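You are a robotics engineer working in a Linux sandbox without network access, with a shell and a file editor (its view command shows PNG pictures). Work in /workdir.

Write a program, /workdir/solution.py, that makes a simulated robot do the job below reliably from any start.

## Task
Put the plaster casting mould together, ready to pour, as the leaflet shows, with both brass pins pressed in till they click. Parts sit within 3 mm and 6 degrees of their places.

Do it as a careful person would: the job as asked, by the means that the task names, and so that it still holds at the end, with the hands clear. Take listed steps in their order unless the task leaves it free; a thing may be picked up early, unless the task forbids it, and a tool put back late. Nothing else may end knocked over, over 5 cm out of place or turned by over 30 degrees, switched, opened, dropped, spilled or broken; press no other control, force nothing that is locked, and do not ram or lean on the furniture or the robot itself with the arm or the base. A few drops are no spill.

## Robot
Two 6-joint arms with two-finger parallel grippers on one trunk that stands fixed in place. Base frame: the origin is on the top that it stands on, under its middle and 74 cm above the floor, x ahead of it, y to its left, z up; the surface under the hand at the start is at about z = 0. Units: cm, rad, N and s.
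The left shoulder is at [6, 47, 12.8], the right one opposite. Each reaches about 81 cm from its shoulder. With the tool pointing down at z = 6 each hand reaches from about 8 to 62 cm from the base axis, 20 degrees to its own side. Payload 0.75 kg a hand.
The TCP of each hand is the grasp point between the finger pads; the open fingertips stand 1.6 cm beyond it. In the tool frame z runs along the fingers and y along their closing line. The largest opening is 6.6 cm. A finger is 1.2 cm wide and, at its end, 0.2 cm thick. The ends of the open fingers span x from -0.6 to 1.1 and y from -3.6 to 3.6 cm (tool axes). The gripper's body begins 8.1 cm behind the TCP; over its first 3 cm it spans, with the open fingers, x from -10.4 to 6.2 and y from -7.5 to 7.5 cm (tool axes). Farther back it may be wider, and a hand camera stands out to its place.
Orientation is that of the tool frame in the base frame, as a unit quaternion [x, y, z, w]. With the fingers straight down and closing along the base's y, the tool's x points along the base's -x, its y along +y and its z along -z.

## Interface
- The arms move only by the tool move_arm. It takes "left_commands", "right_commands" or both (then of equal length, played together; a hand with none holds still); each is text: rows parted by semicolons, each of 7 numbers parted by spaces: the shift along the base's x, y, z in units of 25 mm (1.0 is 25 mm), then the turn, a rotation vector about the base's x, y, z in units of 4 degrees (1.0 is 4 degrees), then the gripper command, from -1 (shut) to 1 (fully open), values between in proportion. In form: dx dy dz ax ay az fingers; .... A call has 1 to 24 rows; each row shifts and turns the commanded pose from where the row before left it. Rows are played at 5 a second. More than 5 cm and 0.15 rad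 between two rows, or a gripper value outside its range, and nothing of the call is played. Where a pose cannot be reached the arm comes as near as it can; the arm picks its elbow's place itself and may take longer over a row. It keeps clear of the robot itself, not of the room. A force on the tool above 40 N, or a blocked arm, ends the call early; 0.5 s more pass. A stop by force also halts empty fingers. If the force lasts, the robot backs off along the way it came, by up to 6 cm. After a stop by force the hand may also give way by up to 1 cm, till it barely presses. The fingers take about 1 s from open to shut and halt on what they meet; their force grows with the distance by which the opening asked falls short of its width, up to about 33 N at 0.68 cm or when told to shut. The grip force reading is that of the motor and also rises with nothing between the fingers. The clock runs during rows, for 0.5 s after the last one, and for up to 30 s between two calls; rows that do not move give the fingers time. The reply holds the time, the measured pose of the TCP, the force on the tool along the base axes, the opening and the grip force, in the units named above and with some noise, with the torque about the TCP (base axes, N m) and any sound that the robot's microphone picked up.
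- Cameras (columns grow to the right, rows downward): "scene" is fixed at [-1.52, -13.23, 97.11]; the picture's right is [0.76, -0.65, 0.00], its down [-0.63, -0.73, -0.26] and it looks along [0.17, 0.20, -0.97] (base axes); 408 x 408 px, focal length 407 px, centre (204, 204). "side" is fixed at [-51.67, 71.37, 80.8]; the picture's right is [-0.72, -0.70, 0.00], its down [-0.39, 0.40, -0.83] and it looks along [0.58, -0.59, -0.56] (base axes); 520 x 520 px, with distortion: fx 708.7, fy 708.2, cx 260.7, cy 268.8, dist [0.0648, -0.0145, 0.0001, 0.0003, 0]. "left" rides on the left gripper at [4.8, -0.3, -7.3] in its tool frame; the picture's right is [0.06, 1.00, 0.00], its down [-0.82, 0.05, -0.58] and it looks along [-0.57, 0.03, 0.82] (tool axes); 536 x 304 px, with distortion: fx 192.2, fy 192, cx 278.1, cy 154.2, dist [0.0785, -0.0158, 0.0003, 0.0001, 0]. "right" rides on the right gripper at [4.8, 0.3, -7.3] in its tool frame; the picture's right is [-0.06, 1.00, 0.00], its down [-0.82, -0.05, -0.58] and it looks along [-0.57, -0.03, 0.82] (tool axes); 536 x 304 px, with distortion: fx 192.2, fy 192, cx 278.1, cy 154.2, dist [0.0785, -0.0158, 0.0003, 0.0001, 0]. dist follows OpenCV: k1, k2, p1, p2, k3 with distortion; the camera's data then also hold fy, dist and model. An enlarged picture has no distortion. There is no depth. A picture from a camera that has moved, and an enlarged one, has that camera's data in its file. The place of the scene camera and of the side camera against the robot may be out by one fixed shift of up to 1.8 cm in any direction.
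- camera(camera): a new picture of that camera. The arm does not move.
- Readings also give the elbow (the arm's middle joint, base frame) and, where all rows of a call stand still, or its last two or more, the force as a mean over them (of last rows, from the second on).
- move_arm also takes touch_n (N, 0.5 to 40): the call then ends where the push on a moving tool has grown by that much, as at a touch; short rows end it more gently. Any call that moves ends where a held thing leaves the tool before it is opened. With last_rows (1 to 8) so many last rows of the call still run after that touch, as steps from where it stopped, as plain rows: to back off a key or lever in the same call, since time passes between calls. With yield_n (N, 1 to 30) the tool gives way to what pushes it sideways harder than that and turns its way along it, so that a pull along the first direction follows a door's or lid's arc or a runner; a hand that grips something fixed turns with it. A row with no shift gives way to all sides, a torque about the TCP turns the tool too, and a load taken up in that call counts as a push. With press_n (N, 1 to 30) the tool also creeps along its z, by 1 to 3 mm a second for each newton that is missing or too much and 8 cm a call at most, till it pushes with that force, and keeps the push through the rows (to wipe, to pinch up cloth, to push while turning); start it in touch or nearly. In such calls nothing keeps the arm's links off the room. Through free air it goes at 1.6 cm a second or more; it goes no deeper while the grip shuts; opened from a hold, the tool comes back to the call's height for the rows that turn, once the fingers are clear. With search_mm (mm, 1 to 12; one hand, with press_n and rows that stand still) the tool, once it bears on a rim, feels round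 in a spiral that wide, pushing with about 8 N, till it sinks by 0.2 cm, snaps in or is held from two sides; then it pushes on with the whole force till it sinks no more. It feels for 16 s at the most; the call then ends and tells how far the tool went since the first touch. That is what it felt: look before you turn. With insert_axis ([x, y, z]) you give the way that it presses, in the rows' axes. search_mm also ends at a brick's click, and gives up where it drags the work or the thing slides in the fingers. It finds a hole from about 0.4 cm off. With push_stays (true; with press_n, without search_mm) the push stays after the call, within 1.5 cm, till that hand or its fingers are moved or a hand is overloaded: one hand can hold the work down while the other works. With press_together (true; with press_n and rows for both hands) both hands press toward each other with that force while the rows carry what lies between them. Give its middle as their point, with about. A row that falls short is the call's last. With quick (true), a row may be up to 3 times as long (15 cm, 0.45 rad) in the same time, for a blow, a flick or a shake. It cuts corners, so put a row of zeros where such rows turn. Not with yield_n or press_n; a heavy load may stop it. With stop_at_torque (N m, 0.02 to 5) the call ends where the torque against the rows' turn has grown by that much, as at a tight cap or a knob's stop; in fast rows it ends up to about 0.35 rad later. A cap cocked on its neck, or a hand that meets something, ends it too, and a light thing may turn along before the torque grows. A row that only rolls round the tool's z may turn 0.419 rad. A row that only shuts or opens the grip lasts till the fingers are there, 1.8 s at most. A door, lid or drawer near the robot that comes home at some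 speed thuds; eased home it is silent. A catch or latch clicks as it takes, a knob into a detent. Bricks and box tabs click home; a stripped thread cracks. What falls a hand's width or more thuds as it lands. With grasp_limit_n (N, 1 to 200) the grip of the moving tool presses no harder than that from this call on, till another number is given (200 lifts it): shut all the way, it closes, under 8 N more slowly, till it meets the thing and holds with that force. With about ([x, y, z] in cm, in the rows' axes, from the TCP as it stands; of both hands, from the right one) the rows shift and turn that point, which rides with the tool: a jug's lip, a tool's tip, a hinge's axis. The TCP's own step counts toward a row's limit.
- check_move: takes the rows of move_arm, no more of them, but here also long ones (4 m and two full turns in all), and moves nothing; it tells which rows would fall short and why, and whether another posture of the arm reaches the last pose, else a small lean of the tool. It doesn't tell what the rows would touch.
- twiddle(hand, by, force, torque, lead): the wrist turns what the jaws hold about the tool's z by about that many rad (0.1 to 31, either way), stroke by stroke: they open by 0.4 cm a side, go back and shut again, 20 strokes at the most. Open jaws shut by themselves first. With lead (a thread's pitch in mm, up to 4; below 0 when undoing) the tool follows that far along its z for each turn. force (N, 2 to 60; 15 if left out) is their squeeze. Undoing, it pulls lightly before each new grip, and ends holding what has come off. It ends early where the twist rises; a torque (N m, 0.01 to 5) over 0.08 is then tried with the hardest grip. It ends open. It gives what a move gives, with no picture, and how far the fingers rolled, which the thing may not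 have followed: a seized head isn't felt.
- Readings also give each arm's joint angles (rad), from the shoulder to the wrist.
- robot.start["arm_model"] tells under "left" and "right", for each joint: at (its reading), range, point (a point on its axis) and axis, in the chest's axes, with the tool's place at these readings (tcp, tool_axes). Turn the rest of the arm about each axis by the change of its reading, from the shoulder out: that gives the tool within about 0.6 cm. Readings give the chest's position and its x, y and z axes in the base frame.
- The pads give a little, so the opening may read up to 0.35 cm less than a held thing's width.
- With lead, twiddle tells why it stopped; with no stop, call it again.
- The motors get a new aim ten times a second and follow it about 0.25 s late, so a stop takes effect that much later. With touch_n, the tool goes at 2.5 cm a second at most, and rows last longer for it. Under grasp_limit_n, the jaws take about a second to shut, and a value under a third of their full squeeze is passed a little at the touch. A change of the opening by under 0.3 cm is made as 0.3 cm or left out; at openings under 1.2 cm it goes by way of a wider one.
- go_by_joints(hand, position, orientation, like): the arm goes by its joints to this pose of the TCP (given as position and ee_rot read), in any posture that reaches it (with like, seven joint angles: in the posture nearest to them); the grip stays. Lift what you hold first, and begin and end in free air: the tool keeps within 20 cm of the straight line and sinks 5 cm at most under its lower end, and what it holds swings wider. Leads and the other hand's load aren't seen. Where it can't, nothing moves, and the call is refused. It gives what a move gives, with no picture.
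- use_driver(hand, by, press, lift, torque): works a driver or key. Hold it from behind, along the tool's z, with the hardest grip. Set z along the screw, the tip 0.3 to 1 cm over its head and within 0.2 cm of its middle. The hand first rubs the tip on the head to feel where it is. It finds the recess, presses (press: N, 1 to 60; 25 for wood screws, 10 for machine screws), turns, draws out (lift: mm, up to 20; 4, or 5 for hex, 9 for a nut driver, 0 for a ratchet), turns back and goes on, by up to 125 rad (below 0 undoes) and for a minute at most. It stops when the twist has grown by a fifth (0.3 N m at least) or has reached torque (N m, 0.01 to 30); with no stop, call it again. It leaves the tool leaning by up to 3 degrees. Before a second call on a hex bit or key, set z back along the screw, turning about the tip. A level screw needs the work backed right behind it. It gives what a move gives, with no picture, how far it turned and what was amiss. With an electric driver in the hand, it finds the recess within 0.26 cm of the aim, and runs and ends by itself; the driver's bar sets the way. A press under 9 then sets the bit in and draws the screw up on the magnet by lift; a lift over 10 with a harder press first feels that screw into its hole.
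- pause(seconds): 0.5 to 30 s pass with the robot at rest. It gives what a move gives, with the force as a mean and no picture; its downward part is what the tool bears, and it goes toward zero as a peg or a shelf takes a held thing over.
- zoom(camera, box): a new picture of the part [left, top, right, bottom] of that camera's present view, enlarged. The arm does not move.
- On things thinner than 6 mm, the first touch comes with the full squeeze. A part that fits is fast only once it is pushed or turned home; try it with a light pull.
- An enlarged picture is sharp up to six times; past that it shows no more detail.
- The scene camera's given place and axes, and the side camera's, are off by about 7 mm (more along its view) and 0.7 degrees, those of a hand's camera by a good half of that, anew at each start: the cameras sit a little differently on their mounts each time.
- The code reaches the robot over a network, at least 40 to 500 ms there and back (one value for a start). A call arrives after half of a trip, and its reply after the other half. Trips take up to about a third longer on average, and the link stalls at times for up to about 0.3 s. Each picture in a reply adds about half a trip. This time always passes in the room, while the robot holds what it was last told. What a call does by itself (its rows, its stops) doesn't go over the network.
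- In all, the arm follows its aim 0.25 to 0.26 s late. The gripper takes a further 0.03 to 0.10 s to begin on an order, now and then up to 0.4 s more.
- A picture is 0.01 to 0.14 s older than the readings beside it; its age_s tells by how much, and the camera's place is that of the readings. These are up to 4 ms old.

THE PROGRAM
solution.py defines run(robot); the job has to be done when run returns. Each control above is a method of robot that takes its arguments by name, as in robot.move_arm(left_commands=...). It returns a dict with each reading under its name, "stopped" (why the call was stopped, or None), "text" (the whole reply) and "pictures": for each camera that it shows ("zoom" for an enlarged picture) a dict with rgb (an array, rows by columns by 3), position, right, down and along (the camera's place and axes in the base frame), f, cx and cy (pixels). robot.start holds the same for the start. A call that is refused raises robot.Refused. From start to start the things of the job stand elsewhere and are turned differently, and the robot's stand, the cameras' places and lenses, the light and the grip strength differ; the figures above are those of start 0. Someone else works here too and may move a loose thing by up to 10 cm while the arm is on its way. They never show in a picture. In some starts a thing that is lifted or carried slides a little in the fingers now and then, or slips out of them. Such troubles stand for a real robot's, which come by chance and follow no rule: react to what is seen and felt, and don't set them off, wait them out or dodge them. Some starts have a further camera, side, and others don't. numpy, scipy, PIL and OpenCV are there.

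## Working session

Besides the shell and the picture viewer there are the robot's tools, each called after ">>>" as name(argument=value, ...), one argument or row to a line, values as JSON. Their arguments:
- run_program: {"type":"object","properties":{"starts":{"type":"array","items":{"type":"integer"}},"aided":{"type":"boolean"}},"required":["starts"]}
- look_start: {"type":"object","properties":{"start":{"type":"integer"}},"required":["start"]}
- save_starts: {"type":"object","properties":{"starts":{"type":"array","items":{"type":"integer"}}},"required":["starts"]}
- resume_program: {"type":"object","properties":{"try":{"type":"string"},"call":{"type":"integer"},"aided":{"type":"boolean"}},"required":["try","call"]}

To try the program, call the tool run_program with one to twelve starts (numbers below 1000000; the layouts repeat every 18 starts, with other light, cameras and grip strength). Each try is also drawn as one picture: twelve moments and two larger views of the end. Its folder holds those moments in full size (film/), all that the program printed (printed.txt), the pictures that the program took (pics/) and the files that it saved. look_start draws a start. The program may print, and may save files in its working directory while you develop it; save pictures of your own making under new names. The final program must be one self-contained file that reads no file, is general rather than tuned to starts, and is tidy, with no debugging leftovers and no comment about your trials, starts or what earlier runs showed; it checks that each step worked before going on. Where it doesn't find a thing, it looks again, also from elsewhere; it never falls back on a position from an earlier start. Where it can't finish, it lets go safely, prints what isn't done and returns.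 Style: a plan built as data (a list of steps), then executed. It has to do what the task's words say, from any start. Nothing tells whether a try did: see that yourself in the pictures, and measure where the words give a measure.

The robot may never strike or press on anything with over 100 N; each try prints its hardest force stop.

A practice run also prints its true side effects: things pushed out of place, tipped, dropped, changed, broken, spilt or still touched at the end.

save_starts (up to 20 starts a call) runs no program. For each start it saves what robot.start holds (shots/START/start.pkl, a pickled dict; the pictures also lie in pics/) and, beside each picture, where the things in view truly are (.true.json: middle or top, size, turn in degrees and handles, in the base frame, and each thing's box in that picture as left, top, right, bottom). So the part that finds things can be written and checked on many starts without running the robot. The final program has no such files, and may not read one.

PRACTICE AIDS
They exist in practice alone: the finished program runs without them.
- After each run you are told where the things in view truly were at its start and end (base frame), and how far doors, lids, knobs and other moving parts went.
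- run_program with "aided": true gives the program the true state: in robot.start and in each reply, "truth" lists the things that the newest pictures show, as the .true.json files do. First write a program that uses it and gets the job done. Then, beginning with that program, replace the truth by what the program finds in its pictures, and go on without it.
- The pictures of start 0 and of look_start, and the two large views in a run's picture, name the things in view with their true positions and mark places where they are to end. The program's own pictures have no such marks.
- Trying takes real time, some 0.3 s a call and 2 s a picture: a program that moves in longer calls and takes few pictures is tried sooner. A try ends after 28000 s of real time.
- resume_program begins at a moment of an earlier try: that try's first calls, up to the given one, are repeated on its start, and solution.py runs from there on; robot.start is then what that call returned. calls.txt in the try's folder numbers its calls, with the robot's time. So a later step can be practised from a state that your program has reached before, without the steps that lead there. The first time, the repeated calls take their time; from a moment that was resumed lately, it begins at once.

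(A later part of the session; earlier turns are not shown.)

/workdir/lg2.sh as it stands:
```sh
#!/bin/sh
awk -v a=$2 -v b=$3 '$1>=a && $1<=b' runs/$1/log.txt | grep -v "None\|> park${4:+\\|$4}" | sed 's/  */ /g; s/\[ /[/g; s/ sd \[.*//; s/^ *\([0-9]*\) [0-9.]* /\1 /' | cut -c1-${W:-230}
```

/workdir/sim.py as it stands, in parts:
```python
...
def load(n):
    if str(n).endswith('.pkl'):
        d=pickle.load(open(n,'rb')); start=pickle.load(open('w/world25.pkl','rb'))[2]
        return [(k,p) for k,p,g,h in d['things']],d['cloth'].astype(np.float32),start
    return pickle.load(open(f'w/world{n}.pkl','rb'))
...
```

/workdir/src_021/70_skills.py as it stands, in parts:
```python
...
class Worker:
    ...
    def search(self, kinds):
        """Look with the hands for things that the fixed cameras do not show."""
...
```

```bash
cd /workdir && cat src/30_*.py; cat devlog.py
```

```text
# ------------------------------------------------------------------ pictures

MOST_EVIDENCE = 12          # the errors along one outline go together, so it counts as no more readings than this
OPPONENT = np.array([[1 / 3, 1 / 3, 1 / 3], [1.0, -1.0, 0.0], [0.5, 0.5, -1.0]], np.float32)


class View:
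    """A pinhole picture with its camera's pose (x right, y down, z along the view).

    Edges at the points listed as `explained` belong to things that are known, and are passed over.
    """

    def __init__(self, rgb, pose, f, centre, white=None, explained=()):
        self.rgb, self.pose, self.f, self.centre, self.white = rgb, pose, f, np.array(centre, float), white
        self.size, self.explained = np.array(rgb.shape[1::-1]), explained
        self._maps = {}

    @classmethod
    def of(cls, picture):
        rot = Rotation.from_matrix(np.c_[picture["right"], picture["down"], picture["along"]]).as_matrix()
        rgb, f, centre = picture["rgb"], picture["f"], (picture["cx"] - 0.5, picture["cy"] - 0.5)
        view = cls(rgb, frame(rot, picture["position"]), f, centre)
        if "dist" not in picture:
            return view
        lens = np.array([[f, 0, centre[0]], [0, picture["fy"], centre[1]], [0, 0, 1]])
        ideal = np.array([[f, 0, centre[0]], [0, f, centre[1]], [0, 0, 1]])
        dist = np.array(picture["dist"], float)
        maps = cv2.initUndistortRectifyMap(lens, dist, None, ideal, tuple(view.size), cv2.CV_32FC1)
        view.rgb = cv2.remap(rgb, *maps, cv2.INTER_LINEAR, borderMode=cv2.BORDER_REPLICATE)
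        corners = cv2.undistortPoints(np.array([[(0.0, 0.0)], [view.size]]), lens, dist, P=ideal)
        return view.cut(*corners[:, 0])

    @property
    def eye(self):
        return self.pose[:3, 3]

    def project(self, points):
        local = moved(inverse(self.pose), points)
        return self.centre + self.f * local[..., :2] / np.maximum(local[..., 2:], 0.1)

    def contains(self, pixels, margin=2):
        return np.all((pixels >= margin) & (pixels <= self.size - 1 - margin), -1)

    def on_level(self, pixels, z):
        """Where the rays through pixels meet the level plane at height z."""
        offsets = (np.asarray(pixels, float) - self.centre) / self.f
        rays = offsets @ self.pose[:3, :2].T + self.pose[:3, 2]
        return self.eye + rays * (z - self.eye[2]) / np.minimum(rays[..., 2:], -1e-3)

    def pixels_per_cm(self, point):
        return self.f / max((point - self.eye) @ self.pose[:3, 2], 1.0)

    def cut(self, low, high, scale=1.0):
        """A part of the picture, resampled."""
        least = np.minimum(8 + int(1 / scale), self.size)
        low = np.clip(np.floor(low), 0, self.size - least).astype(int)
        high = np.clip(np.ceil(high), low + least, self.size).astype(int)
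        rgb = cv2.resize(self.rgb[low[1]:high[1], low[0]:high[0]], None, fx=scale, fy=scale,
                         interpolation=cv2.INTER_AREA if scale < 1 else cv2.INTER_CUBIC)
        return View(rgb, self.pose, self.f * scale, (self.centre - low + 0.5) * scale - 0.5, self.white, self.explained)

    def patch(self, point, reach, detail):
        """The picture round a point, `detail` pixels to the centimetre, and its share that lies in this picture."""
        scale, half = detail / self.pixels_per_cm(point), int(reach * detail)
        source = self.cut(self.project(point) - half / scale, self.project(point) + half / scale, scale)
        corner = np.round(source.project(point)) - half
        slid = np.c_[np.eye(2), -corner]
        rgb = cv2.warpAffine(source.rgb, slid, (2 * half, 2 * half), borderMode=cv2.BORDER_REPLICATE)
        inside = cv2.warpAffine(np.ones(source.rgb.shape[:2], np.float32), slid, (2 * half, 2 * half))
        return View(rgb, self.pose, source.f, source.centre - corner, self.white, self.explained), inside

    def paste(self, other):
        """Lay another picture from the same camera into this one."""
        scale = self.f / other.f
        cv2.warpAffine(other.rgb, np.c_[scale * np.eye(2), self.centre - scale * other.centre], tuple(self.size),
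                       self.rgb, cv2.INTER_LINEAR, cv2.BORDER_TRANSPARENT)

    def likeness(self, tint):
        """For each pixel, how well its colour lies in a range of tints."""
        if tint not in self._maps:
            logs = np.log((cv2.GaussianBlur(self.rgb.astype(np.float32), (0, 0), 0.8) + 3) / (self.white + 3))
            excess = 0
            for value, (low, high) in zip((logs @ (1, -1, 0), logs @ (-1, 2, -1)), tint):
                excess += ((value - np.clip(value, low, high)) / min(0.25 * (high - low), 0.08)) ** 2
            self._maps[tint] = np.exp(-excess).astype(np.float32)
        return self._maps[tint]

    def slopes(self, blur):
        """Colour gradients along the columns and the rows, in contrast of a step edge."""
        if blur not in self._maps:
            image = cv2.transform(self.rgb.astype(np.float32), OPPONENT)
            light = cv2.blur(image[..., 0], (41, 41))[..., None] + 25
            image = cv2.GaussianBlur(image, (0, 0), blur)
            gain = 2.5 * np.hypot(blur, 1.0) / 8 / light
            if len(self.explained):
                pixels = self.project(self.explained)
                for point, pixel in zip(*(values[self.contains(pixels)] for values in (self.explained, pixels))):
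                    cv2.circle(gain, np.rint(pixel).astype(int), round(max(0.3 * self.pixels_per_cm(point), 2)), 0, -1)
            self._maps[blur] = [cv2.Sobel(image, cv2.CV_32F, *d) * gain for d in ((1, 0), (0, 1))]
        return self._maps[blur]


def sample(image, pixels):
    pixels = pixels.astype(np.float32)
    return cv2.remap(image, pixels[..., 0], pixels[..., 1], cv2.INTER_LINEAR)


@dataclass
class Edges:
    """Edge samples of posed shapes as one view should show them."""
    points: np.ndarray
    pixels: np.ndarray
    normals: np.ndarray
    weights: np.ndarray


def in_sight(view, points, screens):
    """Which points the picture shows, past screens that are each a (shape, pose, margin)."""
    keep = view.contains(view.project(points)) & ((points - view.eye) @ view.pose[:3, 2] > 1)
    for shape, pose, margin in screens:
        if not keep.any():
            break
        to_screen = inverse(pose)
        eye, local = moved(to_screen, view.eye), moved(to_screen, points[keep])
        if np.linalg.norm(np.cross(unit(local - eye), shape.centre - eye), axis=1).min() < shape.radius + margin:
            keep[keep] = ~shape.hides(eye, local, grow=margin)
    return keep


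def expected_edges(view, items, screens=()):
    """The visible edge samples of items, each a (shape, pose), with screens in the way."""
    points, tangents, lengths = [], [], []
    for k, (shape, pose) in enumerate(items):
        index = shape.visible(moved(inverse(pose), view.eye))
        world = moved(pose, shape.points[index])
        keep = in_sight(view, world, [(*item, 0.0) for j, item in enumerate(items) if j != k] + list(screens))
        points.append(world[keep])
        tangents.append(shape.tangents[index[keep]] @ pose[:3, :3].T)
        lengths.append(shape.lengths[index[keep]])
    points, tangents = np.vstack(points), np.vstack(tangents)
    pixels = view.project(points)
    run = (view.project(points + 0.01 * tangents) - pixels) * 100
    weights = np.minimum(np.linalg.norm(run, axis=1) * np.concatenate(lengths), 10.0)
    return Edges(points, pixels, unit(run)[:, ::-1] * (1, -1), weights)


def edge_strength(view, edges, reach, blur):
    """Contrast across each expected edge, at offsets of up to `reach` pixels along its normal."""
    offsets = np.linspace(-reach, reach, 2 * int(np.clip(np.ceil(reach / (0.6 * blur)), 2, 14)) + 1)
    spots = edges.pixels[:, None] + offsets[:, None] * edges.normals[:, None]
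    gx, gy = (sample(g, spots) for g in view.slopes(blur))
    nx, ny = edges.normals.T[:, :, None, None]
    across, along = np.linalg.norm(gx * nx + gy * ny, axis=2), np.linalg.norm(gy * nx - gx * ny, axis=2)
    return offsets, across, along


def edge_peaks(view, edges, reach, blur):
    """Offsets and trust of the picture's edges near each expected edge."""
    offsets, across, along = edge_strength(view, edges, reach, blur)
    before, mid, after = across[:, :-2], across[:, 1:-1], across[:, 2:]
    contrast = np.maximum(mid - 1.5 * along[:, 1:-1], 0)
    trust = ((mid > before) & (mid >= after)) * contrast ** 2 / (contrast ** 2 + 0.08 ** 2)
    between = 0.5 * (before - after) / np.minimum(before - 2 * mid + after, -1e-6)
    return offsets[1:-1] + np.clip(between, -0.5, 0.5) * (offsets[1] - offsets[0]), trust


def agreement(view, items, screens=(), within=1.5):
    """The share of the expected outline that the picture shows, and that outline's length."""
    edges = expected_edges(view, items, screens)
    if len(edges.points) < 5:
        return 0.0, 0.0
    found, trust = edge_peaks(view, edges, 2 * within + 1, 1.0)
    hits = np.max(trust * np.exp(-0.5 * (found / within) ** 2), axis=1)
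    return np.average(hits, weights=edges.weights), edges.weights.sum()


def tint_spots(view, shape, pose, screens=()):
    """Pixels on a posed shape, and pixels close round it."""
    eye = moved(inverse(pose), view.eye)
    round_it = shape.outer[~shape.hides(eye, eye + 3 * (shape.outer - eye), grow=0.25)]
    spots = (moved(pose, local) for local in (shape.inner, round_it))
    return [view.project(points[in_sight(view, points, screens)]) for points in spots]


def quality(view, kind, pose, screens=()):
    """How well the picture shows a thing at a pose, by edges and colour, and the share of it that is in sight."""
    within = np.clip(0.1 * view.pixels_per_cm(moved(pose, kind.shape.centre)), 1.0, 2.0)
    edge_score, length = agreement(view, [(kind.shape, pose)], screens, within)
    seen = in_sight(view, moved(pose, kind.shape.inner), screens).mean()
    if length < 15 or not seen:
        return 0.0, 0.0
    on, beside = tint_spots(view, kind.tinted, pose, screens)
    if view.white is None or not kind.tint_weight or not len(on) or not len(beside):
        return edge_score, seen
    fill, spill = (sample(view.likeness(kind.tint), spots[None]).mean() for spots in (on, beside))
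    return (edge_score + kind.tint_weight * (fill - SPILL * spill)) / (1 + kind.tint_weight), seen


def twisted(twist, about):
    """The rigid motion of a shift and a turn about a point."""
    return shift(twist[:3]) @ turn(twist[3:], about)


def pixel_slopes(view, edges, about):
    """How far each edge sample moves along its normal for each part of a twist about a point."""
    local = moved(inverse(view.pose), edges.points)
    lean = np.sum(edges.normals * local[:, :2], 1) / local[:, 2]
    pull = np.c_[edges.normals, -lean] @ view.pose[:3, :3].T * (view.f / local[:, 2:])
    return np.c_[pull, np.cross(edges.points - about, pull)]


@dataclass
class Fit:
    """The twist that lays a shape closest on a picture's edges, and the one to believe, with its covariance."""
    closest: np.ndarray
    twist: np.ndarray
    covariance: np.ndarray


def fit(view, items, doubt, about, screens=(), start=np.zeros(6), reach=10):
    """Twist items about a point till their edges lie on those of a picture.

    `doubt` is the covariance of the twist beforehand, and edges are sought within `reach` pixels of `start`.
    """
    basis = np.linalg.cholesky(doubt)
    state, normal, pull = np.linalg.solve(basis, start), np.zeros((6, 6)), np.zeros(6)
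    for reach in [r for r in (12, 8, 5) if r <= reach] + [3.5, 2.5]:
        blur = 1.0 if reach < 6 else 1.5 if reach < 10 else 2.2
        motion = twisted(basis @ state, about)
        edges = expected_edges(view, [(shape, motion @ pose) for shape, pose in items], screens)
        if len(edges.points) < 4:
            break
        slope, before = pixel_slopes(view, edges, moved(motion, about)) @ basis, state
        found, trust = edge_peaks(view, edges, reach + blur, blur)
        for width in reach * np.array([0.7, 0.55, 0.42, 0.33, 0.26, 0.26]):
            near = trust * np.exp(-0.5 * ((found - (slope @ (state - before))[:, None]) / width) ** 2)
            total = near.sum(1)
            target = np.sum(near * found, 1) / (total + 1e-9) + slope @ before
            weighted = slope.T * (edges.weights / 12 * total / (total + 0.3) / max(0.5 * width, 0.5) ** 2)
            normal, pull = weighted @ slope, weighted @ target
            state = np.linalg.solve(normal + np.eye(6), pull)
        normal, pull = (term / (1 + edges.weights.sum() / 12 / MOST_EVIDENCE) for term in (normal, pull))
    covariance = np.linalg.inv(normal + np.eye(6))
    return Fit(basis @ state, basis @ covariance @ pull, basis @ covariance @ basis.T)


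def fitted_pose(view, kind, pose, doubt, screens=(), reach=8):
    about = moved(pose, kind.shape.centre)
    return twisted(fit(view, [(kind.shape, pose)], doubt, about, screens, reach=reach).closest, about) @ pose


def spread(shifts, turns):
    """The covariance of a twist whose parts are independent."""
    return np.diag(np.r_[np.broadcast_to(shifts, 3), np.broadcast_to(turns, 3)] ** 2)


# ------------------------------------------------------------------ searching a picture

HEADINGS = 12
SPILL = 0.7


def heading_maps(view):
    """For each edge direction, how clearly the picture shows such an edge at each pixel."""
    gx, gy = view.slopes(1.0)
    xx, xy, yy = (np.einsum("ijk,ijk->ij", a, b) for a, b in ((gx, gx), (gx, gy), (gy, gy)))
    strength = np.hypot(xx - yy, 2 * xy) + 1e-9
    cos, sin, strength = (xx - yy) / strength, 2 * xy / strength, strength / (strength + 0.1 ** 2)
    angles = np.arange(HEADINGS, dtype=np.float32)[:, None, None] * np.float32(2 * np.pi / HEADINGS)
    return strength * (np.maximum(cos * np.cos(angles) + sin * np.sin(angles), 0) ** 2 - 0.25) / np.float32(0.75)


def slide(maps, layers, pixels, reach):
    """The mean of the maps' layers over some pixels, for each shift of up to `reach` pixels."""
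    windows = np.lib.stride_tricks.sliding_window_view(maps, (2 * reach + 1,) * 2, axis=(1, 2))
    col, row = np.clip(np.round(pixels).astype(int) - reach, 0, np.array(windows.shape[2:0:-1]) - 1).T
    return windows[layers, row, col].mean(0)


def slide_edges(maps, edges, reach, most=90):
    """How well edges match for each shift. Edges of all directions count nearly alike, however long they are."""
    headings = np.round(np.arctan2(*edges.normals.T[::-1]) * HEADINGS / np.pi).astype(int) % HEADINGS
    lengths = np.convolve(np.tile(np.bincount(headings, edges.weights, HEADINGS), 3), np.ones(3), "same")
    running = np.cumsum(edges.weights / (lengths[HEADINGS + headings] + 0.1 * edges.weights.sum()))
    pick = np.searchsorted(running, (np.arange(most) + 0.5) / most * running[-1])
    return slide(maps, headings[pick], edges.pixels[pick], reach)


def register(view, items, doubt, about, screens, detail):
    """Fit items to a picture from as many first guesses as their doubt calls for, and give the best fit."""
< truncated lines 293-305 >
...lides = wander * scale > 10 and wander * detail > 3
    rest = doubt - gain @ across @ doubt if slides else doubt
    starts = [np.zeros(6)]
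    if wander_in(part, rest) > 6:
        starts += list(np.random.default_rng(0).multivariate_normal(starts[0], 1.5 * rest, 10, check_valid="ignore"))
    if slides:
        extent = np.linalg.norm(expected_edges(view, items, screens).points - about, axis=1).max()
        patch, inside = view.patch(about, wander + 1.4 * extent, detail)
        maps, reach = heading_maps(patch) * inside, int(wander * detail)
        shifts = grid(*[np.arange(-reach, reach + 1) / detail] * 2)[:, ::-1]
        odds = 0.01 * np.sum(shifts @ np.linalg.inv(sideways) * shifts, 1)
    best = (-np.inf, None)
    for start in starts:
        if slides and len((edges := expected_edges(patch, posed(start), screens)).points):
            start = start + gain @ shifts[np.argmax(slide_edges(maps, edges, reach).ravel() - odds)]
        found = fit(part, items, doubt, about, screens, start, 8 if slides else min(wander_in(part, doubt) + 3, 12))
        score = agreement(part, posed(found.closest), screens)[0] if len(starts) > 1 else 1.0
        best = max(best, (score - 0.004 * found.twist @ np.linalg.solve(doubt, found.twist), found), key=lambda e: e[0])
        if best[0] > 0.82:
            break
    return best[1]


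def resting_poses(kind, rests, step):
    """The poses in which a thing lies on the plane z = 0 with its middle over the origin."""
    for down, headings in rests:
        lying = turn(swing(np.array(down, float), -Z)) @ shift(-kind.shape.centre)
        lying[2, 3] -= moved(lying, kind.shape.corners)[:, 2].min()
        for heading in np.linspace(0, headings, max(1, round(headings / step)), endpoint=False):
            yield turn(Z * heading) @ lying


def seek(view, kind, tried, reach, places=1, poses=1):
    """Slide a thing in each of some poses over a picture, by up to `reach`. Gives the best, each as (score, pose)."""
    shape, radius = kind.shape, int(reach * kind.detail)
    patch, inside = view.patch(moved(tried[0], shape.centre), reach + 1.5 * shape.radius + 1, kind.detail)
    weight = 0.0 if view.white is None else kind.tint_weight
    tint = (patch.likeness(kind.tint) * inside)[None] if weight else inside[None]
    if tint.sum() < 0.3 * (kind.tinted.radius * kind.detail) ** 2 * (kind in PARTS) + 1:
        return []
    maps, scores = heading_maps(patch) * inside, []
    for pose in tried:
        score = slide_edges(maps, expected_edges(patch, [(shape, pose)]), radius)
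        if weight:
            fill, spill = (slide(tint, 0, spots[::1 + len(spots) // 35], radius)
                           for spots in tint_spots(patch, kind.tinted, pose))
            score = (score + weight * (fill - SPILL * spill)) / (1 + weight)
        scores.append(score.ravel())
    scores, found = np.array(scores), []
    shifts = grid(*[np.arange(-radius, radius + 1)] * 2)[:, ::-1]
    for _ in range(places):
        near = np.linalg.norm(shifts - shifts[scores.max(0).argmax()], axis=1) < 0.8 * shape.radius * kind.detail
        local = np.where(near, scores, -1)
        for k in np.argsort(-local.max(1))[:poses]:
            middle = moved(tried[k], shape.centre)
            there = patch.on_level(patch.project(middle) + shifts[local[k].argmax()], middle[2])
            found.append((local[k].max(), shift(there - middle) @ tried[k]))
        scores[:, near] = -1
    return found


def ways_to_lie(kind, rests, spot):
    return [shift(spot) @ pose for pose in resting_poses(kind, rests, 4 / (kind.shape.radius * kind.detail))]


def identify(view, kind, spot, rests, screens):
    """The pose of a thing that lies near a spot as the picture bears it out best, with its quality."""
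    reach, best = 1 + 0.2 * kind.shape.radius, (0.0, None)
    guesses = [pose for _, pose in seek(view, kind, ways_to_lie(kind, rests, spot), reach, poses=5)]
    if guesses and kind in PARTS:
        leans = [turn(Z * heading) @ turn(X * lean) @ turn(Z * (twist - heading)) for heading, lean, twist in
                 grid(np.arange(0, 360, 45), np.array([8, 15]) * (2 if kind is PIN else 1), (-6, 0, 6)) * DEG]
        tried = [shift(middle) @ lean @ shift(-middle) @ pose
                 for pose in guesses[:2] for middle in [moved(pose, kind.shape.centre)] for lean in leans]
        guesses += [pose for _, pose in seek(view, kind, tried, reach, poses=4)]
    for pose in guesses:
        pose = fitted_pose(view, kind, pose, spread(0.7, (kind.tilt, kind.tilt, 0.1)), screens)
        score, seen = quality(view, kind, pose, screens)
        score = score * min(seen / 0.35, 1) - 0.8 / kind.shape.radius ** 1.3 * np.linalg.norm(levelling(kind, pose))
        best = max(best, (score, pose), key=lambda entry: entry[0])
    return best


def levelling(kind, pose):
    """The turn that would lay a thing flat in the nearest of its ways to lie."""
    down = -pose[2, :3]
    downs = np.array([twin[:3, :3] @ unit(rest) for rest, _ in kind.rests for twin in kind.twins])
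    if kind.is_round:
        downs = downs[:, :1] * unit(down * (1, 1, 0)) + downs * Z
    return swing(pose[:3, :3] @ downs[np.argmax(downs @ down)], -Z)


# ================================================================== practice logging (not in the final program)
import time as _time, pickle as _pickle, traceback as _tb, os as _os
np.set_printoptions(precision=2, suppress=True, linewidth=200)
_LOG = open("log.txt", "w"); _S = dict(n=0, t=0.0, img=0, depth=0, w=None, truth={}); _REC = []
def _log(*a):
    print(f"{_S['n']:4d} {_S['t']:6.1f} " + "  " * _S['depth'] + " ".join(str(x) for x in a), file=_LOG, flush=True)
def _short(a):
    if isinstance(a, Thing): return f"{a.kind.name}@{np.round(a.middle, 1)}"
    if isinstance(a, (Arm, Camera, Kind)) or type(a).__name__ == "Step": return a.name
    if isinstance(a, Transfer):
        return f"T({_short(a.thing)} cost {a.cost:.1f} {a.arm.name} lean {np.degrees(np.arccos(-a.grasp.pose[2, 2])):.0f} w{a.grasp.width} {'stop ' + _short(a.stops[0]) if len(a.stops) else ''})"
    if isinstance(a, Goal): return f"G({np.round(a.pose[:3, 3], 2)})"
    if isinstance(a, np.ndarray) and a.shape == (4, 4): return f"P({np.round(a[:3, 3], 1)} z{np.round(a[:3, 2], 2)} x{np.round(a[:3, 0], 2)})"
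    if isinstance(a, np.ndarray) and a.ndim == 3: return f"{len(a)} poses"
    if isinstance(a, set): a = list(a)
    if isinstance(a, View): return "view"
    if isinstance(a, float): return f"{a:.2f}"
    if isinstance(a, (list, tuple)): return "[" + ",".join(_short(x) for x in a) + "]"
    return str(a)
def _dump():
    w = _S['w']
    _pickle.dump(dict(things=[(t.kind.name, t.pose, t.goal and t.goal.step.name, t.parent.name if t.parent in w.arms else None) for t in w.things], cloth=w.heaps().astype(np.float16),
        arms=[(a.q, a.offsets, a.width, a.grasp and a.grasp.width, a.camera.local) for a in w.arms]), open(f"world{_S['n']:04d}.pkl", "wb"))
def _true(thing):
    T = _S['truth']; f = T.get("foot"); c = [t for t in T.get(thing.kind.name, []) if np.linalg.norm(np.array(t["centre"]) - thing.middle) < 6]
    if not f or not c: return ""
    t = min(c, key=lambda t: np.linalg.norm(np.array(t["centre"]) - f[0]["centre"] - thing.middle + _S['w'].foot.middle))
    d = _S['w'].foot.pose[:3, :3].T @ (np.array(t["centre"]) - f[0]["centre"]) + (0, 0, 1.4) - moved(thing.goal.step.place, thing.kind.shape.centre)
    return f"TRUE {np.round(10 * d)} t{t['tilt']} footerr {np.round(10 * (_S['w'].foot.middle - f[0]['centre']))}"
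def _trace(cls, name):
    f = getattr(cls, name)
    def g(self, *a, **k):
        _log(">", name, *map(_short, a)); _S['depth'] += 1
        try: r = f(self, *a, **k)
        except Trouble as e:
            if not getattr(e, "told", 0): _log("TROUBLE", e); e.told = 1; _dump(); _S.setdefault("troubles", []).append(f"{_S['n']}:{e}")
            raise
        finally: _S['depth'] -= 1
        if r is not None: _log("<", name, _short(r))
        if name == "take_stock": _dump()
        if name == "inspect" or (name == "press" and a[0].clicked): a = (0, a[-1]); _log("SITS", a[1].goal.step.name, np.round(10 * (moved(a[1].local, a[1].kind.shape.centre) - moved(a[1].goal.step.place, a[1].kind.shape.centre)), 1), f"{np.degrees(misfit(a[1].kind, a[1].local, a[1].goal.step.place)[1]):.1f}deg", _true(a[1]))
        return r
    setattr(cls, name, g)
for _c, _ns in ((Worker, "travel calibrate survey search pick put press inspect let_go get_clear set_down make_sure look_again lower_and_leave"), (Job, "advance take_stock"), (World, "forget")):
    for _n in _ns.split():
        if hasattr(_c, _n): _trace(_c, _n)
def _overlay(view, items, old, screens, text, name):
    c = np.vstack([moved(p, s.corners) for s, p in items]); px = view.project(c)
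    lo, hi = np.clip(px.min(0), 0, view.size), np.clip(px.max(0), 0, view.size); m = 0.3 * (hi - lo).max() + 15
    k = 420 / min((hi - lo).max() + 2 * m, view.size.max()); v = view.cut(lo - m, hi + m, k)
    im = np.ascontiguousarray(v.rgb[..., ::-1]); im = np.clip(im * (190 / max(np.percentile(im, 97), 60)), 0, 255).astype(np.uint8)
    for it, col, r in ((old, (0, 0, 255), 8), (items, (0, 255, 0), 12)):
        for p in expected_edges(v, it, screens).pixels: cv2.circle(im, (int(p[0] * 16), int(p[1] * 16)), r, col, -1, cv2.LINE_AA, 4)
    cv2.putText(im, text, (3, 14), 0, 0.45, (0, 255, 255), 1, cv2.LINE_AA)
    _S['img'] += 1; cv2.imwrite(f"o{_S['img']:04d}_{name}.jpg", im, [cv2.IMWRITE_JPEG_QUALITY, 88])
_align, _observe, _ofing, _adopt, _identify = World.align, World.observe, World.observe_fingers, World.adopt, identify
def _al(self, camera, view, node, items, screens, detail):
    r = _align(self, camera, view, node, items, screens, detail); _S['al'] = (r, items, screens, view.pose); return r
def _ob(self, camera, view, thing, *a, **k):
    _S['al'] = None; r = _observe(self, camera, view, thing, *a, **k)
    if _S['al'] and _S['al'][0][0] is not None:
        (motion, news), items, screens, view.pose = _S['al']; q, seen = quality(view, thing.kind, motion @ items[0][1], screens)
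        text = f"{camera.name} {thing.kind.name} {r} q{q:.2f} seen{seen:.2f} d{news[2] @ np.linalg.solve(news[1], news[2]):.0f}"
        if seen > 0.15 and (thing.kind is not BOARD or not camera.parent):
            _overlay(view, [(s, motion @ p) for s, p in items], items, screens, f"{_S['img'] + 1} c{_S['n']} " + text, thing.kind.name)
        _log(f"o{_S['img']}", text, "mm", np.round(news[2][:3] * 10, 1), "deg", np.round(np.degrees(news[2][3:]), 1), "sd", np.round(np.sqrt(np.diag(news[3]))[:3] * 10, 1))
    return r
def _of(self, arm, view):
    _ofing(self, arm, view); (motion, news), items, screens, view.pose = _S['al']; new = [(s, motion @ p) for s, p in items]
    text = f"fingers {agreement(view, new)[0]:.2f} w{arm.width:.2f}"; _overlay(view, new, items, screens, f"{_S['img'] + 1} " + text, "fingers")
    _log(f"o{_S['img']}", text, np.round(news[2][:3] * 10, 1), "offsets", np.round(arm.offsets * 1000))
def _ad(self, *a):
    t = _adopt(self, *a); _log("adopt", _short(t), f"tilt {np.degrees(np.arccos(t.pose[2, 2])):.0f}"); return t
_tell, _topple = World.tell_apart, World.has_toppled
def _te(self, camera, view, thing):
    z = thing.pose[:3, 2]; _tell(self, camera, view, thing); _log("tell_apart", camera.name, _short(thing), z, "->", thing.pose[:3, 2], "ambiguous" * int(thing.ambiguous))
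def _to(self, *a):
    r = _topple(self, *a)
    if r: _log("TOPPLED", a[2].name)
    return r
World.tell_apart, World.has_toppled = _te, _to
def identify(views, kind, spot, *a):
    r = _identify(views, kind, spot, *a); _log("identify", kind.name, np.round(spot, 1), f"{r[0]:.2f}"); return r
World.align, World.observe, World.observe_fingers, World.adopt = _al, _ob, _of, _ad
_settle, _follow, _set_jaws, _init = Arm.settle, Arm.follow, Arm.set_jaws, World.__init__
def _se(self, pose, within, point=TIP, **k):
    n = _S['n']; _settle(self, pose, within, point, **k)
    _log(f"settle {_S['n'] - n} calls miss mm", np.round(10 * (moved(self.pose, point) - moved(pose, point)), 1), f"{np.degrees(gap(pose, self.pose)[1]):.1f}deg")
_push, _send = Arm.push, Arm.send
def _pu(self, way, depth, limit, point=TIP, **k):
    T = _S['truth']
    if self.held and limit == 5 and T.get("foot") and T.get(self.held.kind.name):
        h = self.held; t = min(T[h.kind.name], key=lambda t: np.linalg.norm(t["centre"] - h.middle))
        e = 10 * (np.array(t["centre"]) - T["foot"][0]["centre"] - h.middle + _S['w'].foot.middle); ray = unit(h.middle - self.camera.pose[:3, 3])
        _log("HELD", h.kind.name, self.name, "true-believed", np.round(e, 1), "ray", ray, "closing", self.pose[:3, 1], f"tilt {t['tilt']} vs {np.degrees(np.arccos(h.pose[2, 2])):.1f}", "axis", h.pose[:3, 2])
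    c = self.clicks; _S['push'] = (moved(self.pose, point), point, []); r = _push(self, way, depth, limit, point, **k)
    _log(f"push {depth:.2f} lim {limit} -> {r:.2f}", "CLICK" * (self.clicks - c), " ".join(_S['push'][2])); _S['push'] = None; return r
def _sn(self, *a, **k):
    _send(self, *a, **k)
    if _S.get('push'):
        p0, point, out = _S['push']; d = 10 * (moved(self.pose, point) - p0); out.append("%.0f,%.0f,%.1f|%.0f,%.0f,%.0f" % (*d, *self.force))
def _sj(self, opening, **k):
    _set_jaws(self, opening, **k); _log(f"jaws {opening:.2f} -> {self.width}")
def _in(self, *a): _init(self, *a); _S['w'] = self
Arm.settle, Arm.push, Arm.send, Arm.set_jaws, World.__init__ = _se, _pu, _sn, _sj, _in
class _Tap:
    def __init__(s, robot): s.r, s.start, s.Refused = robot, robot.start, robot.Refused; s.keep("start", {}, robot.start)
    def keep(s, name, k, r):
        r = dict(r); r["pictures"] = {c: {**p, "rgb": cv2.imencode(".png", p["rgb"])[1]} for c, p in r.get("pictures", {}).items()}; _REC.append((name, k, r))
    def __getattr__(s, name):
        def call(**k):
            r = getattr(s.r, name)(**k); _S['n'] += 1; _S['t'] = r.get("time", _S['t']); s.keep(name, k, r)
            T = r.get("truth") or []; T = T["things"] if isinstance(T, dict) else T
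            for nm in {t["name"].split()[-1] for t in T}: _S['truth'][nm] = [t for t in T if t["name"].split()[-1] == nm]
            if "left_ft_force" in r: _S['F'] = {h: np.round(r.get(h + "_mean force", r[h + "_ft_force"]), 0) for h in ("left", "right")}
            odd = [l for l in r["text"].splitlines() if name not in ("camera", "zoom") and not l.startswith(("time", "left", "right", "chest", "stops so far", "truth"))]
            if odd: _log("TEXT", " | ".join(odd)[:300])
            return r
        return call
_run = run
def run(robot):
    t0 = _time.process_time()
    try: _run(_Tap(robot))
    except Exception: _log(_tb.format_exc()); print(_tb.format_exc()[-250:])
    finally:
        _pickle.dump(_REC, open("rec.pkl", "wb")); w = _S['w']
        for t in w.things: _log("END", _short(t), np.round(t.local[:3, 3], 2) if t.parent else "")
        print(f"cpu {_time.process_time() - t0:.0f}")
```

```bash
cd /workdir && cat > t43.py <<'E'
import re,sys,glob,numpy as np
rows=[]
for pat in sys.argv[1:]:
  for f in sorted(glob.glob(f'runs/{pat}*/log.txt')):
    for l in open(f):
        m=re.search(r'^\s*(\d+).*settle (\d+) calls miss mm \[(.*?)\] ([\d.]+)deg',l)
        if m:
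            v=np.array(m[3].split(),float); rows.append((np.linalg.norm(v),int(m[2]),f[5:-8],int(m[1]),v,float(m[4])))
a=np.array([r[0] for r in rows]); print(len(a),np.percentile(a,[50,90,99]),np.bincount([r[1] for r in rows]))
for r in sorted(rows,key=lambda r:-r[0])[:25]: print('%.1f'%r[0],*r[1:])
E
python3 t43.py 020 021
```

```text
1402 [0.9        1.69881943 2.80502936] [ 52 458 333 180  91  58  46  27 108  49]
40.1 9 021_start138 699 [20.9  2.9 34.1] 4.8
34.7 9 021_start138 689 [18.1  3.3 29.4] 3.5
8.5 9 021_start142 388 [-8.5 -0.7 -0.1] 0.6
6.0 9 021_start142 398 [-5.9 -0.4  0.7] 0.8
4.9 8 021_start141 724 [ 1.6 -0.2  4.6] 1.3
4.5 8 021_start142 932 [ 1.2 -1.2 -4.2] 1.1
3.4 8 020_start113 134 [-0.1  0.8 -3.3] 0.6
3.3 8 020_start114 105 [-1.1  0.5 -3.1] 0.8
3.3 1 020_start111 190 [-0.9 -0.1 -3.2] 0.3
3.3 9 021_start140 569 [-0.9 -0.5 -3.1] 0.9
3.0 9 021_start142 378 [-2.8 -0.4  0.9] 0.4
2.8 9 020_start124 335 [ 0.5 -0.   2.8] 0.4
2.8 1 020_start121 438 [-0.1 -1.3  2.5] 0.3
2.8 3 021_start130 402 [-0.  -1.3  2.5] 0.3
2.8 1 020_start121 141 [-0.3 -0.7 -2.7] 0.4
2.8 9 020_start124 357 [0.2 0.6 2.7] 0.5
2.7 8 020_start117 685 [-1.1  0.5  2.4] 0.6
2.7 1 021_start132 566 [-0.3 -1.1 -2.4] 0.5
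2.6 8 021_start132 742 [-1.7 -0.9 -1.8] 0.9
2.6 1 020_start111 608 [ 0.  -0.1 -2.6] 0.2
2.6 9 021_start133 98 [-1.1 -0.5 -2.3] 0.4
2.6 1 020_start117 593 [ 1.4 -0.4  2.1] 0.3
2.5 8 020_start124 285 [-2.1 -0.1 -1.4] 0.4
2.5 8 020_start109 261 [-1.4 -0.9 -1.9] 0.6
2.5 9 020_start115 89 [-0.4 -0.9 -2.3] 0.6
```

```bash
cd /workdir && sh lg2.sh 021_start138 672 712 identify | cut -c1-200; echo; sh lg2.sh 021_start141 686 760 'identify' | cut -c1-200 | head -70
```

```text
672 o291 right foot True q0.96 seen0.15 d0 mm [-0.1 0.2 0.3] deg [0.1 0. -0.1]
672 o292 right funnel True q0.84 seen1.00 d3 mm [-0.6 0.3 -0.7] deg [0.2 0.1 -0.2]
672 o293 right half True q0.56 seen0.47 d1 mm [-0.2 0.2 0.4] deg [0. -0. 0.]
672 o294 right half True q0.52 seen0.81 d4 mm [0.1 0.6 0.3] deg [-0. -0. -0.1]
672 o295 right collar True q0.73 seen1.00 d0 mm [-0.2 0. -0.3] deg [0. 0. -0.]
672 o295 right pin True q0.67 seen0.15 d0 mm [0. -0.1 -0. ] deg [0. 0. -0.]
672 o296 right clamp True q0.86 seen0.97 d1 mm [-0.1 1.2 -0.1] deg [-0. 0. -0.5]
673 o297 scene foot True q0.88 seen0.30 d0 mm [0.1 0. 0. ] deg [0. -0. 0.]
673 o298 scene clamp True q0.89 seen0.72 d2 mm [0.6 0.2 0.3] deg [0. -0. -0.7]
674 o299 side foot True q0.81 seen0.30 d0 mm [0. 0. 0.1] deg [-0. 0. -0.]
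674 o300 side clamp True q0.84 seen0.79 d1 mm [0. 0.1 0.4] deg [0.1 -0. 0.8]
674 SITS first clamp [0.3 -1.4 0.7] 0.5deg TRUE [2. -1. 1.] t0 footerr [-8. 1. 0.]
674 > advance second clamp
674 > make_sure clamp@[12.3 34.3 1.5]
674 > pick T(clamp@[12.3 34.3 1.5] cost 12.1 left lean 90 w4.0 stop P([26.1 27.6 2.1] z[-0. -1. 0.] x[-1. 0. 0.]))
674 > travel left P([15.7 36.6 7.3] z[-0.59 -0.39 -0.7 ] x[0.59 0.39 -0.71]) 4.90
677 jaws 4.90 -> 4.91
679 jaws 4.90 -> 4.91
680 o301 left clamp True q0.81 seen1.00 d1 mm [0.4 -0.1 -0.6] deg [0.2 -0.6 -0.4]
680 o302 left foot True q0.42 seen0.67 d1 mm [0.3 -0.3 0.8] deg [-0.1 0. 0.1]
680 o302 left half True q0.64 seen0.05 d3 mm [2.1 -0. -0.4] deg [0. -0. 0.2]
689 settle 9 calls miss mm [18.1 3.3 29.4] 3.5deg
690 o303 left clamp True q0.81 seen1.00 d1 mm [0. 0.1 -0.5] deg [0.1 -0.2 -0.2]
699 settle 9 calls miss mm [20.9 2.9 34.1] 4.8deg
702 push 5.14 lim 4 -> -6.51 19,-4,29.0|-3,-0,-0 37,2,54.0|-3,-1,-1 65,-3,85.4|-4,-0,-1
702 jaws 4.91 -> 4.91
702 TROUBLE the fingers did not get the clamp
702 > take_stock
702 > get_clear right
702 > get_clear left
702 > survey
703 TROUBLE the left arm was stopped: it fell short
703 > take_stock
703 > get_clear right
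703 > get_clear left
704 > survey

689 jaws 6.60 -> 6.38
690 o282 left collar True q0.64 seen1.00 d1 mm [-0.6 -0.8 -0.3] deg [-0.4 0.2 -0.1]
690 o283 left foot True q0.59 seen0.66 d2 mm [-0.8 -0. 0.8] deg [-0.1 0.1 -0.1]
690 o284 left half True q0.56 seen0.23 d0 mm [0.1 -0. -0.3] deg [0.1 0.1 -0. ]
690 o285 left clamp True q0.88 seen0.70 d2 mm [-0.7 -0.2 -0.4] deg [-0. 0.1 0.2]
691 settle 1 calls miss mm [0.6 -1. 1.9] 0.2deg
692 o286 left collar True q0.62 seen1.00 d5 mm [0.1 -0.5 -0.8] deg [0.6 0.1 -0.1]
694 settle 2 calls miss mm [-0.8 0.2 -0.5] 0.3deg
699 push 1.21 lim 4 -> 1.18 1,-2,-1.7|-10,5,2 2,-4,-2.1|-10,5,2 2,-6,-3.4|-10,5,2 1,-9,-5.5|-10,5,2 3,-10,-6.2|-10,5,2
699 push 0.00 lim 4 -> 0.00 
700 jaws 0.00 -> 5.25
702 o287 left collar True q0.71 seen1.00 d1 mm [-0.6 -0.9 0.3] deg [0.6 0.1 1.5]
702 > put left G([55.33 -8.97 13.59])
702 > travel left P([54.9 -8.4 18.4] z[0.56 -0.66 -0.5 ] x[-0.32 0.38 -0.87])
704 o288 left collar True q0.75 seen1.00 d0 mm [0.1 -0. 0. ] deg [-0.2 -0.1 0. ]
704 o288 left half True q0.73 seen0.08 d12 mm [2.2 0.9 3. ] deg [-0.1 -0.4 -0.1]
704 o288 left half True q0.53 seen0.02 d3 mm [-0.2 -0.2 0.7] deg [-0.1 0.1 -0. ]
705 o289 scene foot True q0.75 seen0.16 d1 mm [-0.1 -0.2 0. ] deg [0. -0. 0.1]
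705 o290 scene half True q0.69 seen0.40 d0 mm [0. 0.1 -0. ] deg [0. -0. -0.1]
705 o291 scene half True q0.59 seen0.24 d0 mm [0. -0.1 0. ] deg [0. 0. -0.1]
705 o292 scene collar True q0.79 seen1.00 d2 mm [-0.2 -0.5 0.1] deg [0.2 -0.4 -0. ]
706 o293 side foot True q0.75 seen0.20 d1 mm [-0.1 0. -0. ] deg [0.1 0. 0.2]
706 o294 side half True q0.67 seen0.39 d1 mm [0.2 0.2 -0. ] deg [-0.1 -0.1 0. ]
706 o295 side half True q0.60 seen0.84 d0 mm [0. 0. -0.] deg [0. 0. -0.1]
706 o296 side collar True q0.86 seen1.00 d1 mm [0.1 -0.2 -0.3] deg [0.1 -0.2 -0.2]
712 settle 6 calls miss mm [0.1 0.6 0.8] 0.7deg
713 o297 left collar True q0.74 seen1.00 d0 mm [0.1 0.1 0. ] deg [-0. 0.1 -0.2]
713 o297 left half True q0.62 seen0.06 d0 mm [0.1 0.1 -0. ] deg [-0.1 0. -0. ]
715 settle 2 calls miss mm [-0.7 -0.1 -0.3] 0.5deg
716 o298 left collar True q0.71 seen1.00 d0 mm [0.1 0. 0. ] deg [-0. 0.1 -0.3]
716 o298 left half True q0.78 seen0.08 d1 mm [0.2 0.1 0. ] deg [-0. -0. -0.1]
716 o298 left half True q0.51 seen0.02 d0 mm [-0.1 -0.1 0.2] deg [-0. 0. -0.]
724 settle 8 calls miss mm [1.6 -0.2 4.6] 1.3deg
724 HELD collar left true-believed [0.8 0.7 -0.1] ray [0.69 -0.72 -0.05] closing [0.76 0.64 -0.01] tilt 2 vs 1.2 axis [-0.01 0.02 1. ]
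729 push 1.96 lim 5 -> 0.87 -1,-2,-7.5|-1,0,2 0,-3,-8.3|4,-4,6 1,-3,-8.6|6,-6,6 0,-3,-8.7|0,-0,7 1,-2,-10.6|-2,1,-1
733 settle 3 calls miss mm [-0.5 0.1 1.5] 0.2deg
734 o299 left collar True q0.68 seen1.00 d10 mm [0.4 -0.2 2.4] deg [3.4 3.3 0.4]
734 o299 left half True q0.61 seen0.05 d2 mm [0.3 0.4 -0.1] deg [-0. 0. 0.]
734 o299 left half True q0.59 seen0.02 d3 mm [-0.6 -0.2 -0.1] deg [-0. 0. 0.]
738 settle 4 calls miss mm [-0.1 0.3 -0.4] 0.7deg
739 o300 left collar True q0.73 seen1.00 d1 mm [0.1 0.1 0.1] deg [0.6 0.8 -0.2]
739 o300 left half True q0.77 seen0.10 d0 mm [0.1 0.1 -0.2] deg [-0. 0. -0.]
739 o300 left half True q0.58 seen0.02 d4 mm [-0.6 -0.3 0.1] deg [-0. 0.1 0. ]
747 settle 8 calls miss mm [0.1 0.1 0.4] 0.9deg
747 HELD collar left true-believed [-0. 0.5 -0.9] ray [0.68 -0.73 0.04] closing [0.77 0.63 -0.01] tilt 2 vs 0.7 axis [0.01 0.01 1. ]
753 push 1.54 lim 5 -> 0.98 -0,0,-6.0|-1,0,1 -0,0,-8.8|1,-2,2 0,0,-8.9|-0,0,2 0,-0,-9.8|2,-2,7 0,-0,-9.8|1,-2,7 1,-0,-9.5|4,-4,-1
753 > let_go left foot@[55.4 -9. 2.6]
754 jaws 6.60 -> 6.59
754 TROUBLE the left arm cannot go straight there
754 > take_stock
754 > get_clear right
754 > get_clear left
755 > survey
```

```bash
cd /workdir && python3 - <<'E'
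import pickle,numpy as np
np.set_printoptions(precision=2,suppress=True,linewidth=200)
rec=pickle.load(open('runs/021_start138/rec.pkl','rb'))
for k in list(range(675,706)):
    n,kw,r=rec[k]
    if 'left_position' in r:
        rows=np.array([x.split() for x in kw.get('left_commands','0 0 0 0 0 0 0').split(';')],float)
        print(k,n,r['left_position'],np.round(r['left_joint angles'],3),np.round(r['left_ft_force']),rows[:,:3].sum(0)*2.5,r['stopped'])
print(rec[690-1][2]['text'][:900])
E
```

```text
675 move_arm [35.71, 61.59, 34.41] [-0.46 -0.03  0.    1.21 -0.    1.95 -0.45] [1. 0. 0.] [0. 0. 0.] None
676 move_arm [35.71, 61.6, 34.41] [-0.46 -0.03  0.    1.21 -0.    1.95 -0.45] [0. 1. 0.] [0. 0. 0.] None
677 move_arm [35.7, 61.6, 34.41] [-0.46 -0.03  0.    1.21 -0.    1.95 -0.45] [1. 0. 2.] [0. 0. 0.] None
678 move_arm [25.93, 37.51, 17.97] [-0.01 -0.18  0.    2.1   0.52  1.73 -2.19] [5. 1. 1.] [ -9.76 -24.2  -16.55] None
679 move_arm [17.05, 36.27, 7.33] [ 0.12 -0.15  0.    2.52  0.49  1.4  -2.71] [0. 1. 2.] [ -9.3   -1.01 -12.07] None
681 move_arm [16.92, 36.28, 7.24] [ 0.12 -0.15  0.    2.52  0.49  1.4  -2.71] [2. 0. 2.] [-2.28 -0.73 -2.34] None
682 move_arm [16.66, 36.22, 7.65] [ 0.12 -0.14  0.    2.52  0.5   1.43 -2.71] [2. 1. 1.] [-0.93 -0.12 -0.06] None
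683 move_arm [16.99, 36.02, 8.05] [ 0.12 -0.17  0.    2.51  0.5   1.43 -2.72] [ 4.  0. -1.] [ 0.4  -0.17  0.49] None
684 move_arm [16.67, 36.12, 7.7] [ 0.12 -0.14  0.    2.52  0.5   1.43 -2.72] [ 4.  0. -2.] [-0.41  0.06 -0.37] None
685 move_arm [16.91, 35.86, 7.92] [ 0.13 -0.15  0.    2.52  0.51  1.43 -2.72] [ 4. -0. -1.] [ 0.34 -0.17  0.27] None
686 move_arm [16.67, 35.92, 7.71] [ 0.12 -0.14  0.    2.52  0.51  1.43 -2.72] [ 1. -0.  1.] [-0.23  0.03 -0.2 ] None
687 move_arm [16.81, 35.89, 7.76] [ 0.12 -0.14  0.    2.51  0.51  1.43 -2.72] [ 5.  1. -1.] [ 0.08 -0.03  0.01] None
688 move_arm [16.85, 35.86, 7.88] [ 0.12 -0.15  0.    2.52  0.52  1.43 -2.72] [ 4.  0. -1.] [ 0.1  -0.03  0.14] None
689 move_arm [16.7, 35.88, 7.72] [ 0.12 -0.15  0.    2.52  0.52  1.42 -2.72] [2. 1. 1.] [-0.15  0.03 -0.13] None
691 move_arm [16.07, 35.28, 6.94] [ 0.16 -0.13  0.    2.55  0.53  1.38 -2.72] [ 2.  0. -0.] [-0.67 -0.58 -0.99] None
692 move_arm [16.13, 35.39, 7.14] [ 0.14 -0.12  0.    2.54  0.54  1.4  -2.73] [3. 1. 0.] [-0.14  0.19  0.06] None
693 move_arm [16.21, 35.43, 7.34] [ 0.14 -0.14  0.    2.54  0.54  1.4  -2.73] [ 3. -0. -0.] [ 0.19 -0.01  0.19] None
694 move_arm [16.14, 35.36, 7.25] [ 0.14 -0.13  0.    2.54  0.54  1.4  -2.72] [ 2.  0. -1.] [-0.18  0.06 -0.12] None
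695 move_arm [16.25, 35.49, 7.25] [ 0.14 -0.13  0.    2.54  0.53  1.41 -2.73] [ 4. -0. -2.] [ 0.01 -0.01 -0.02] None
696 move_arm [16.33, 35.52, 7.38] [ 0.13 -0.14  0.    2.54  0.53  1.41 -2.73] [ 4.  0. -1.] [ 0.1  -0.01  0.09] None
697 move_arm [16.23, 35.51, 7.34] [ 0.14 -0.13  0.    2.53  0.53  1.41 -2.73] [ 4.  0. -2.] [-0.1   0.01 -0.06] None
698 move_arm [16.21, 35.48, 7.43] [ 0.14 -0.13  0.    2.53  0.53  1.42 -2.73] [ 3.  1. -1.] [ 0.06 -0.06  0.03] None
699 move_arm [16.26, 35.4, 7.27] [ 0.14 -0.13  0.    2.54  0.54  1.41 -2.73] [ 2. -1. -1.] [-0.03  0.   -0.01] None
700 move_arm [18.16, 35.03, 10.06] [ 0.1  -0.11  0.    2.44  0.56  1.55 -2.73] [-4.  0. -0.] [ 2.23 -0.27  2.92] None
701 move_arm [20.02, 35.55, 12.56] [ 0.07 -0.11  0.    2.33  0.55  1.66 -2.7 ] [-4. -1. -1.] [1.83 0.4  2.54] None
702 move_arm [22.75, 35.07, 15.6] [ 0.04 -0.05  0.    2.2   0.61  1.78 -2.68] [-4. -1.  0.] [ 2.8  -0.39  3.05] None
703 move_arm [41.63, 55.32, 31.51] [-0.31  0.13  0.    1.12  0.17  1.98 -0.85] [-5. -2. -4.] [18.22 20.56 16.16] None
704 go_by_joints [41.63, 55.37, 31.86] [-0.31  0.15  0.    1.08  0.17  2.02 -0.84] [-6. -2. -4.] [0. 0. 0.] None
705 move_arm [36.36, 61.64, 33.78] [-0.45 -0.01  0.    1.21  0.    1.94 -0.45] [6. 3. 4.] [-5.6   6.41  2.09] None
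time: 1177.4
left_position: [16.7, 35.88, 7.72]
left_ee_rot: [0.887, 0.251, -0.362, 0.135]
left_ft_force: [2.1, 0.8, 0.6]
left_mean force: [2.1, 0.6, 0.53]
left_torque: [-0.02, 0.07, 0.0]
left_gripper_width: 4.91
left_grip_force: 0.1
left_joint angles: [0.122, -0.147, 0.0, 2.52, 0.515, 1.424, -2.721]
left_elbow: [7.5, 46.84, 43.4]
right_position: [36.25, -61.66, 34.32]
right_ee_rot: [0.0, 1.0, -0.003, 0.009]
right_ft_force: [0.9, -0.3, -0.2]
right_mean force: [1.13, -0.41, -0.13]
right_torque: [0.02, -0.02, -0.02]
right_gripper_width: 6.59
right_grip_force: 0.2
right_joint angles: [-0.454, -0.016, 0.0, 1.196, 0.003, 1.943, -0.452]
right_elbow: [10.91, -49.4, 42.88]
left joints allow a turn about the tool's z of: [0.349, -0.175]
chest position: [0.01, 0.02, 12.81]
chest axes: [[1.0, 0.0, 0.0], [0.0, 1.0, 0.0], [0.0, 0.0, 1.0]]
```

```bash
cd /workdir && python3 - <<'E'
import pickle,numpy as np,glob,re,collections
rec=pickle.load(open('runs/021_start138/rec.pkl','rb'))
for k in (679,681,682,691):
    print([l for l in rec[k][2]['text'].splitlines() if not l.startswith(('right','chest','left_'))], list(rec[k][2].keys()) if k==681 else '')
C=collections.Counter()
for f in glob.glob('runs/02[01]*/rec.pkl'):
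    for n,kw,r in pickle.load(open(f,'rb')):
        if n=='move_arm':
            for l in r['text'].splitlines():
                C[re.sub(r'[-\d.]+','#',l)[:110]]+=1
for l,c in C.most_common(60): print(c,l)
E
tail -n 3 runs/021_start138/calls.txt; sed -n 679,683p runs/021_start138/calls.txt | cut -c1-300
```

```text
['time: 1160.7', "left hand out of reach, approached as far as the arm can: row 9 (row 9: the arm would meet the robot's body; short by 1.0 cm and 0.017 rad)", "left joints allow a turn about the tool's z of: [0.0, -0.175]"] 
['time: 1162.2', "left hand out of reach, approached as far as the arm can: row 1 (row 1: the arm would meet the robot's body; short by 0.3 cm and 0.0 rad)", "left joints allow a turn about the tool's z of: [0.0, 0.0]"] ['stopped', 'text', 'time', 'left_position', 'left_ee_rot', 'left_ft_force', 'left_torque', 'left_gripper_width', 'left_grip_force', 'left_joint angles', 'left_elbow', 'left hand out of reach, approached as far as the arm can', 'right_position', 'right_ee_rot', 'right_ft_force', 'right_torque', 'right_gripper_width', 'right_grip_force', 'right_joint angles', 'right_elbow', "left joints allow a turn about the tool's z of", 'chest position', 'chest axes', 'truth', 'pictures']
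['time: 1163.8', "left hand out of reach, approached as far as the arm can: row 4 (row 4: the arm would meet the robot's body; short by 0.5 cm and 0.0 rad)", "left joints allow a turn about the tool's z of: [0.0, 0.0]"] 
['time: 1180.1', "left joints allow a turn about the tool's z of: [0.0, 0.0]"] 
13520 time: #
13520 left_position: [#, #, #]
13520 left_ee_rot: [#, #, #, #]
13520 left_ft_force: [#, #, #]
13520 left_torque: [#, #, #]
13520 left_gripper_width: #
13520 left_grip_force: #
13520 left_joint angles: [#, #, #, #, #, #, #]
13520 left_elbow: [#, #, #]
13520 right_position: [#, #, #]
13520 right_ee_rot: [#, #, #, #]
13520 right_ft_force: [#, #, #]
13520 right_torque: [#, #, #]
13520 right_gripper_width: #
13520 right_grip_force: #
13520 right_joint angles: [#, #, #, #, #, #, #]
13520 right_elbow: [#, #, #]
13520 chest position: [#, #, #]
13520 chest axes: [[#, #, #], [#, #, #], [#, #, #]]
12671 left_mean force: [#, #, #]
12671 right_mean force: [#, #, #]
8967 right joints allow a turn about the tool's z of: [#, #]
4553 left joints allow a turn about the tool's z of: [#, #]
863 stops so far: #, the hardest at # N
48 heard: snap
6 stopped in row # (right hand): the force on the tool passed its limit at # N (the readings are from after the 
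5 stopped in row # (left hand): the held thing left the tool; the commanded pose is now the measured one
5 stopped in row # (right hand): the held thing left the tool; the commanded pose is now the measured one
4 left hand out of reach, approached as far as the arm can: row # (row #: the arm would meet the robot's body; s
1 stopped in row # (left hand): the force on the tool passed its limit at # N (the readings are from after the s
891 1471.7 s zoom
892 1472.0 s zoom
893 1472.4 s zoom
679 1160.7 s move_arm
680 1160.9 s camera
681 1162.2 s move_arm
682 1163.8 s move_arm
683 1165.7 s move_arm
```

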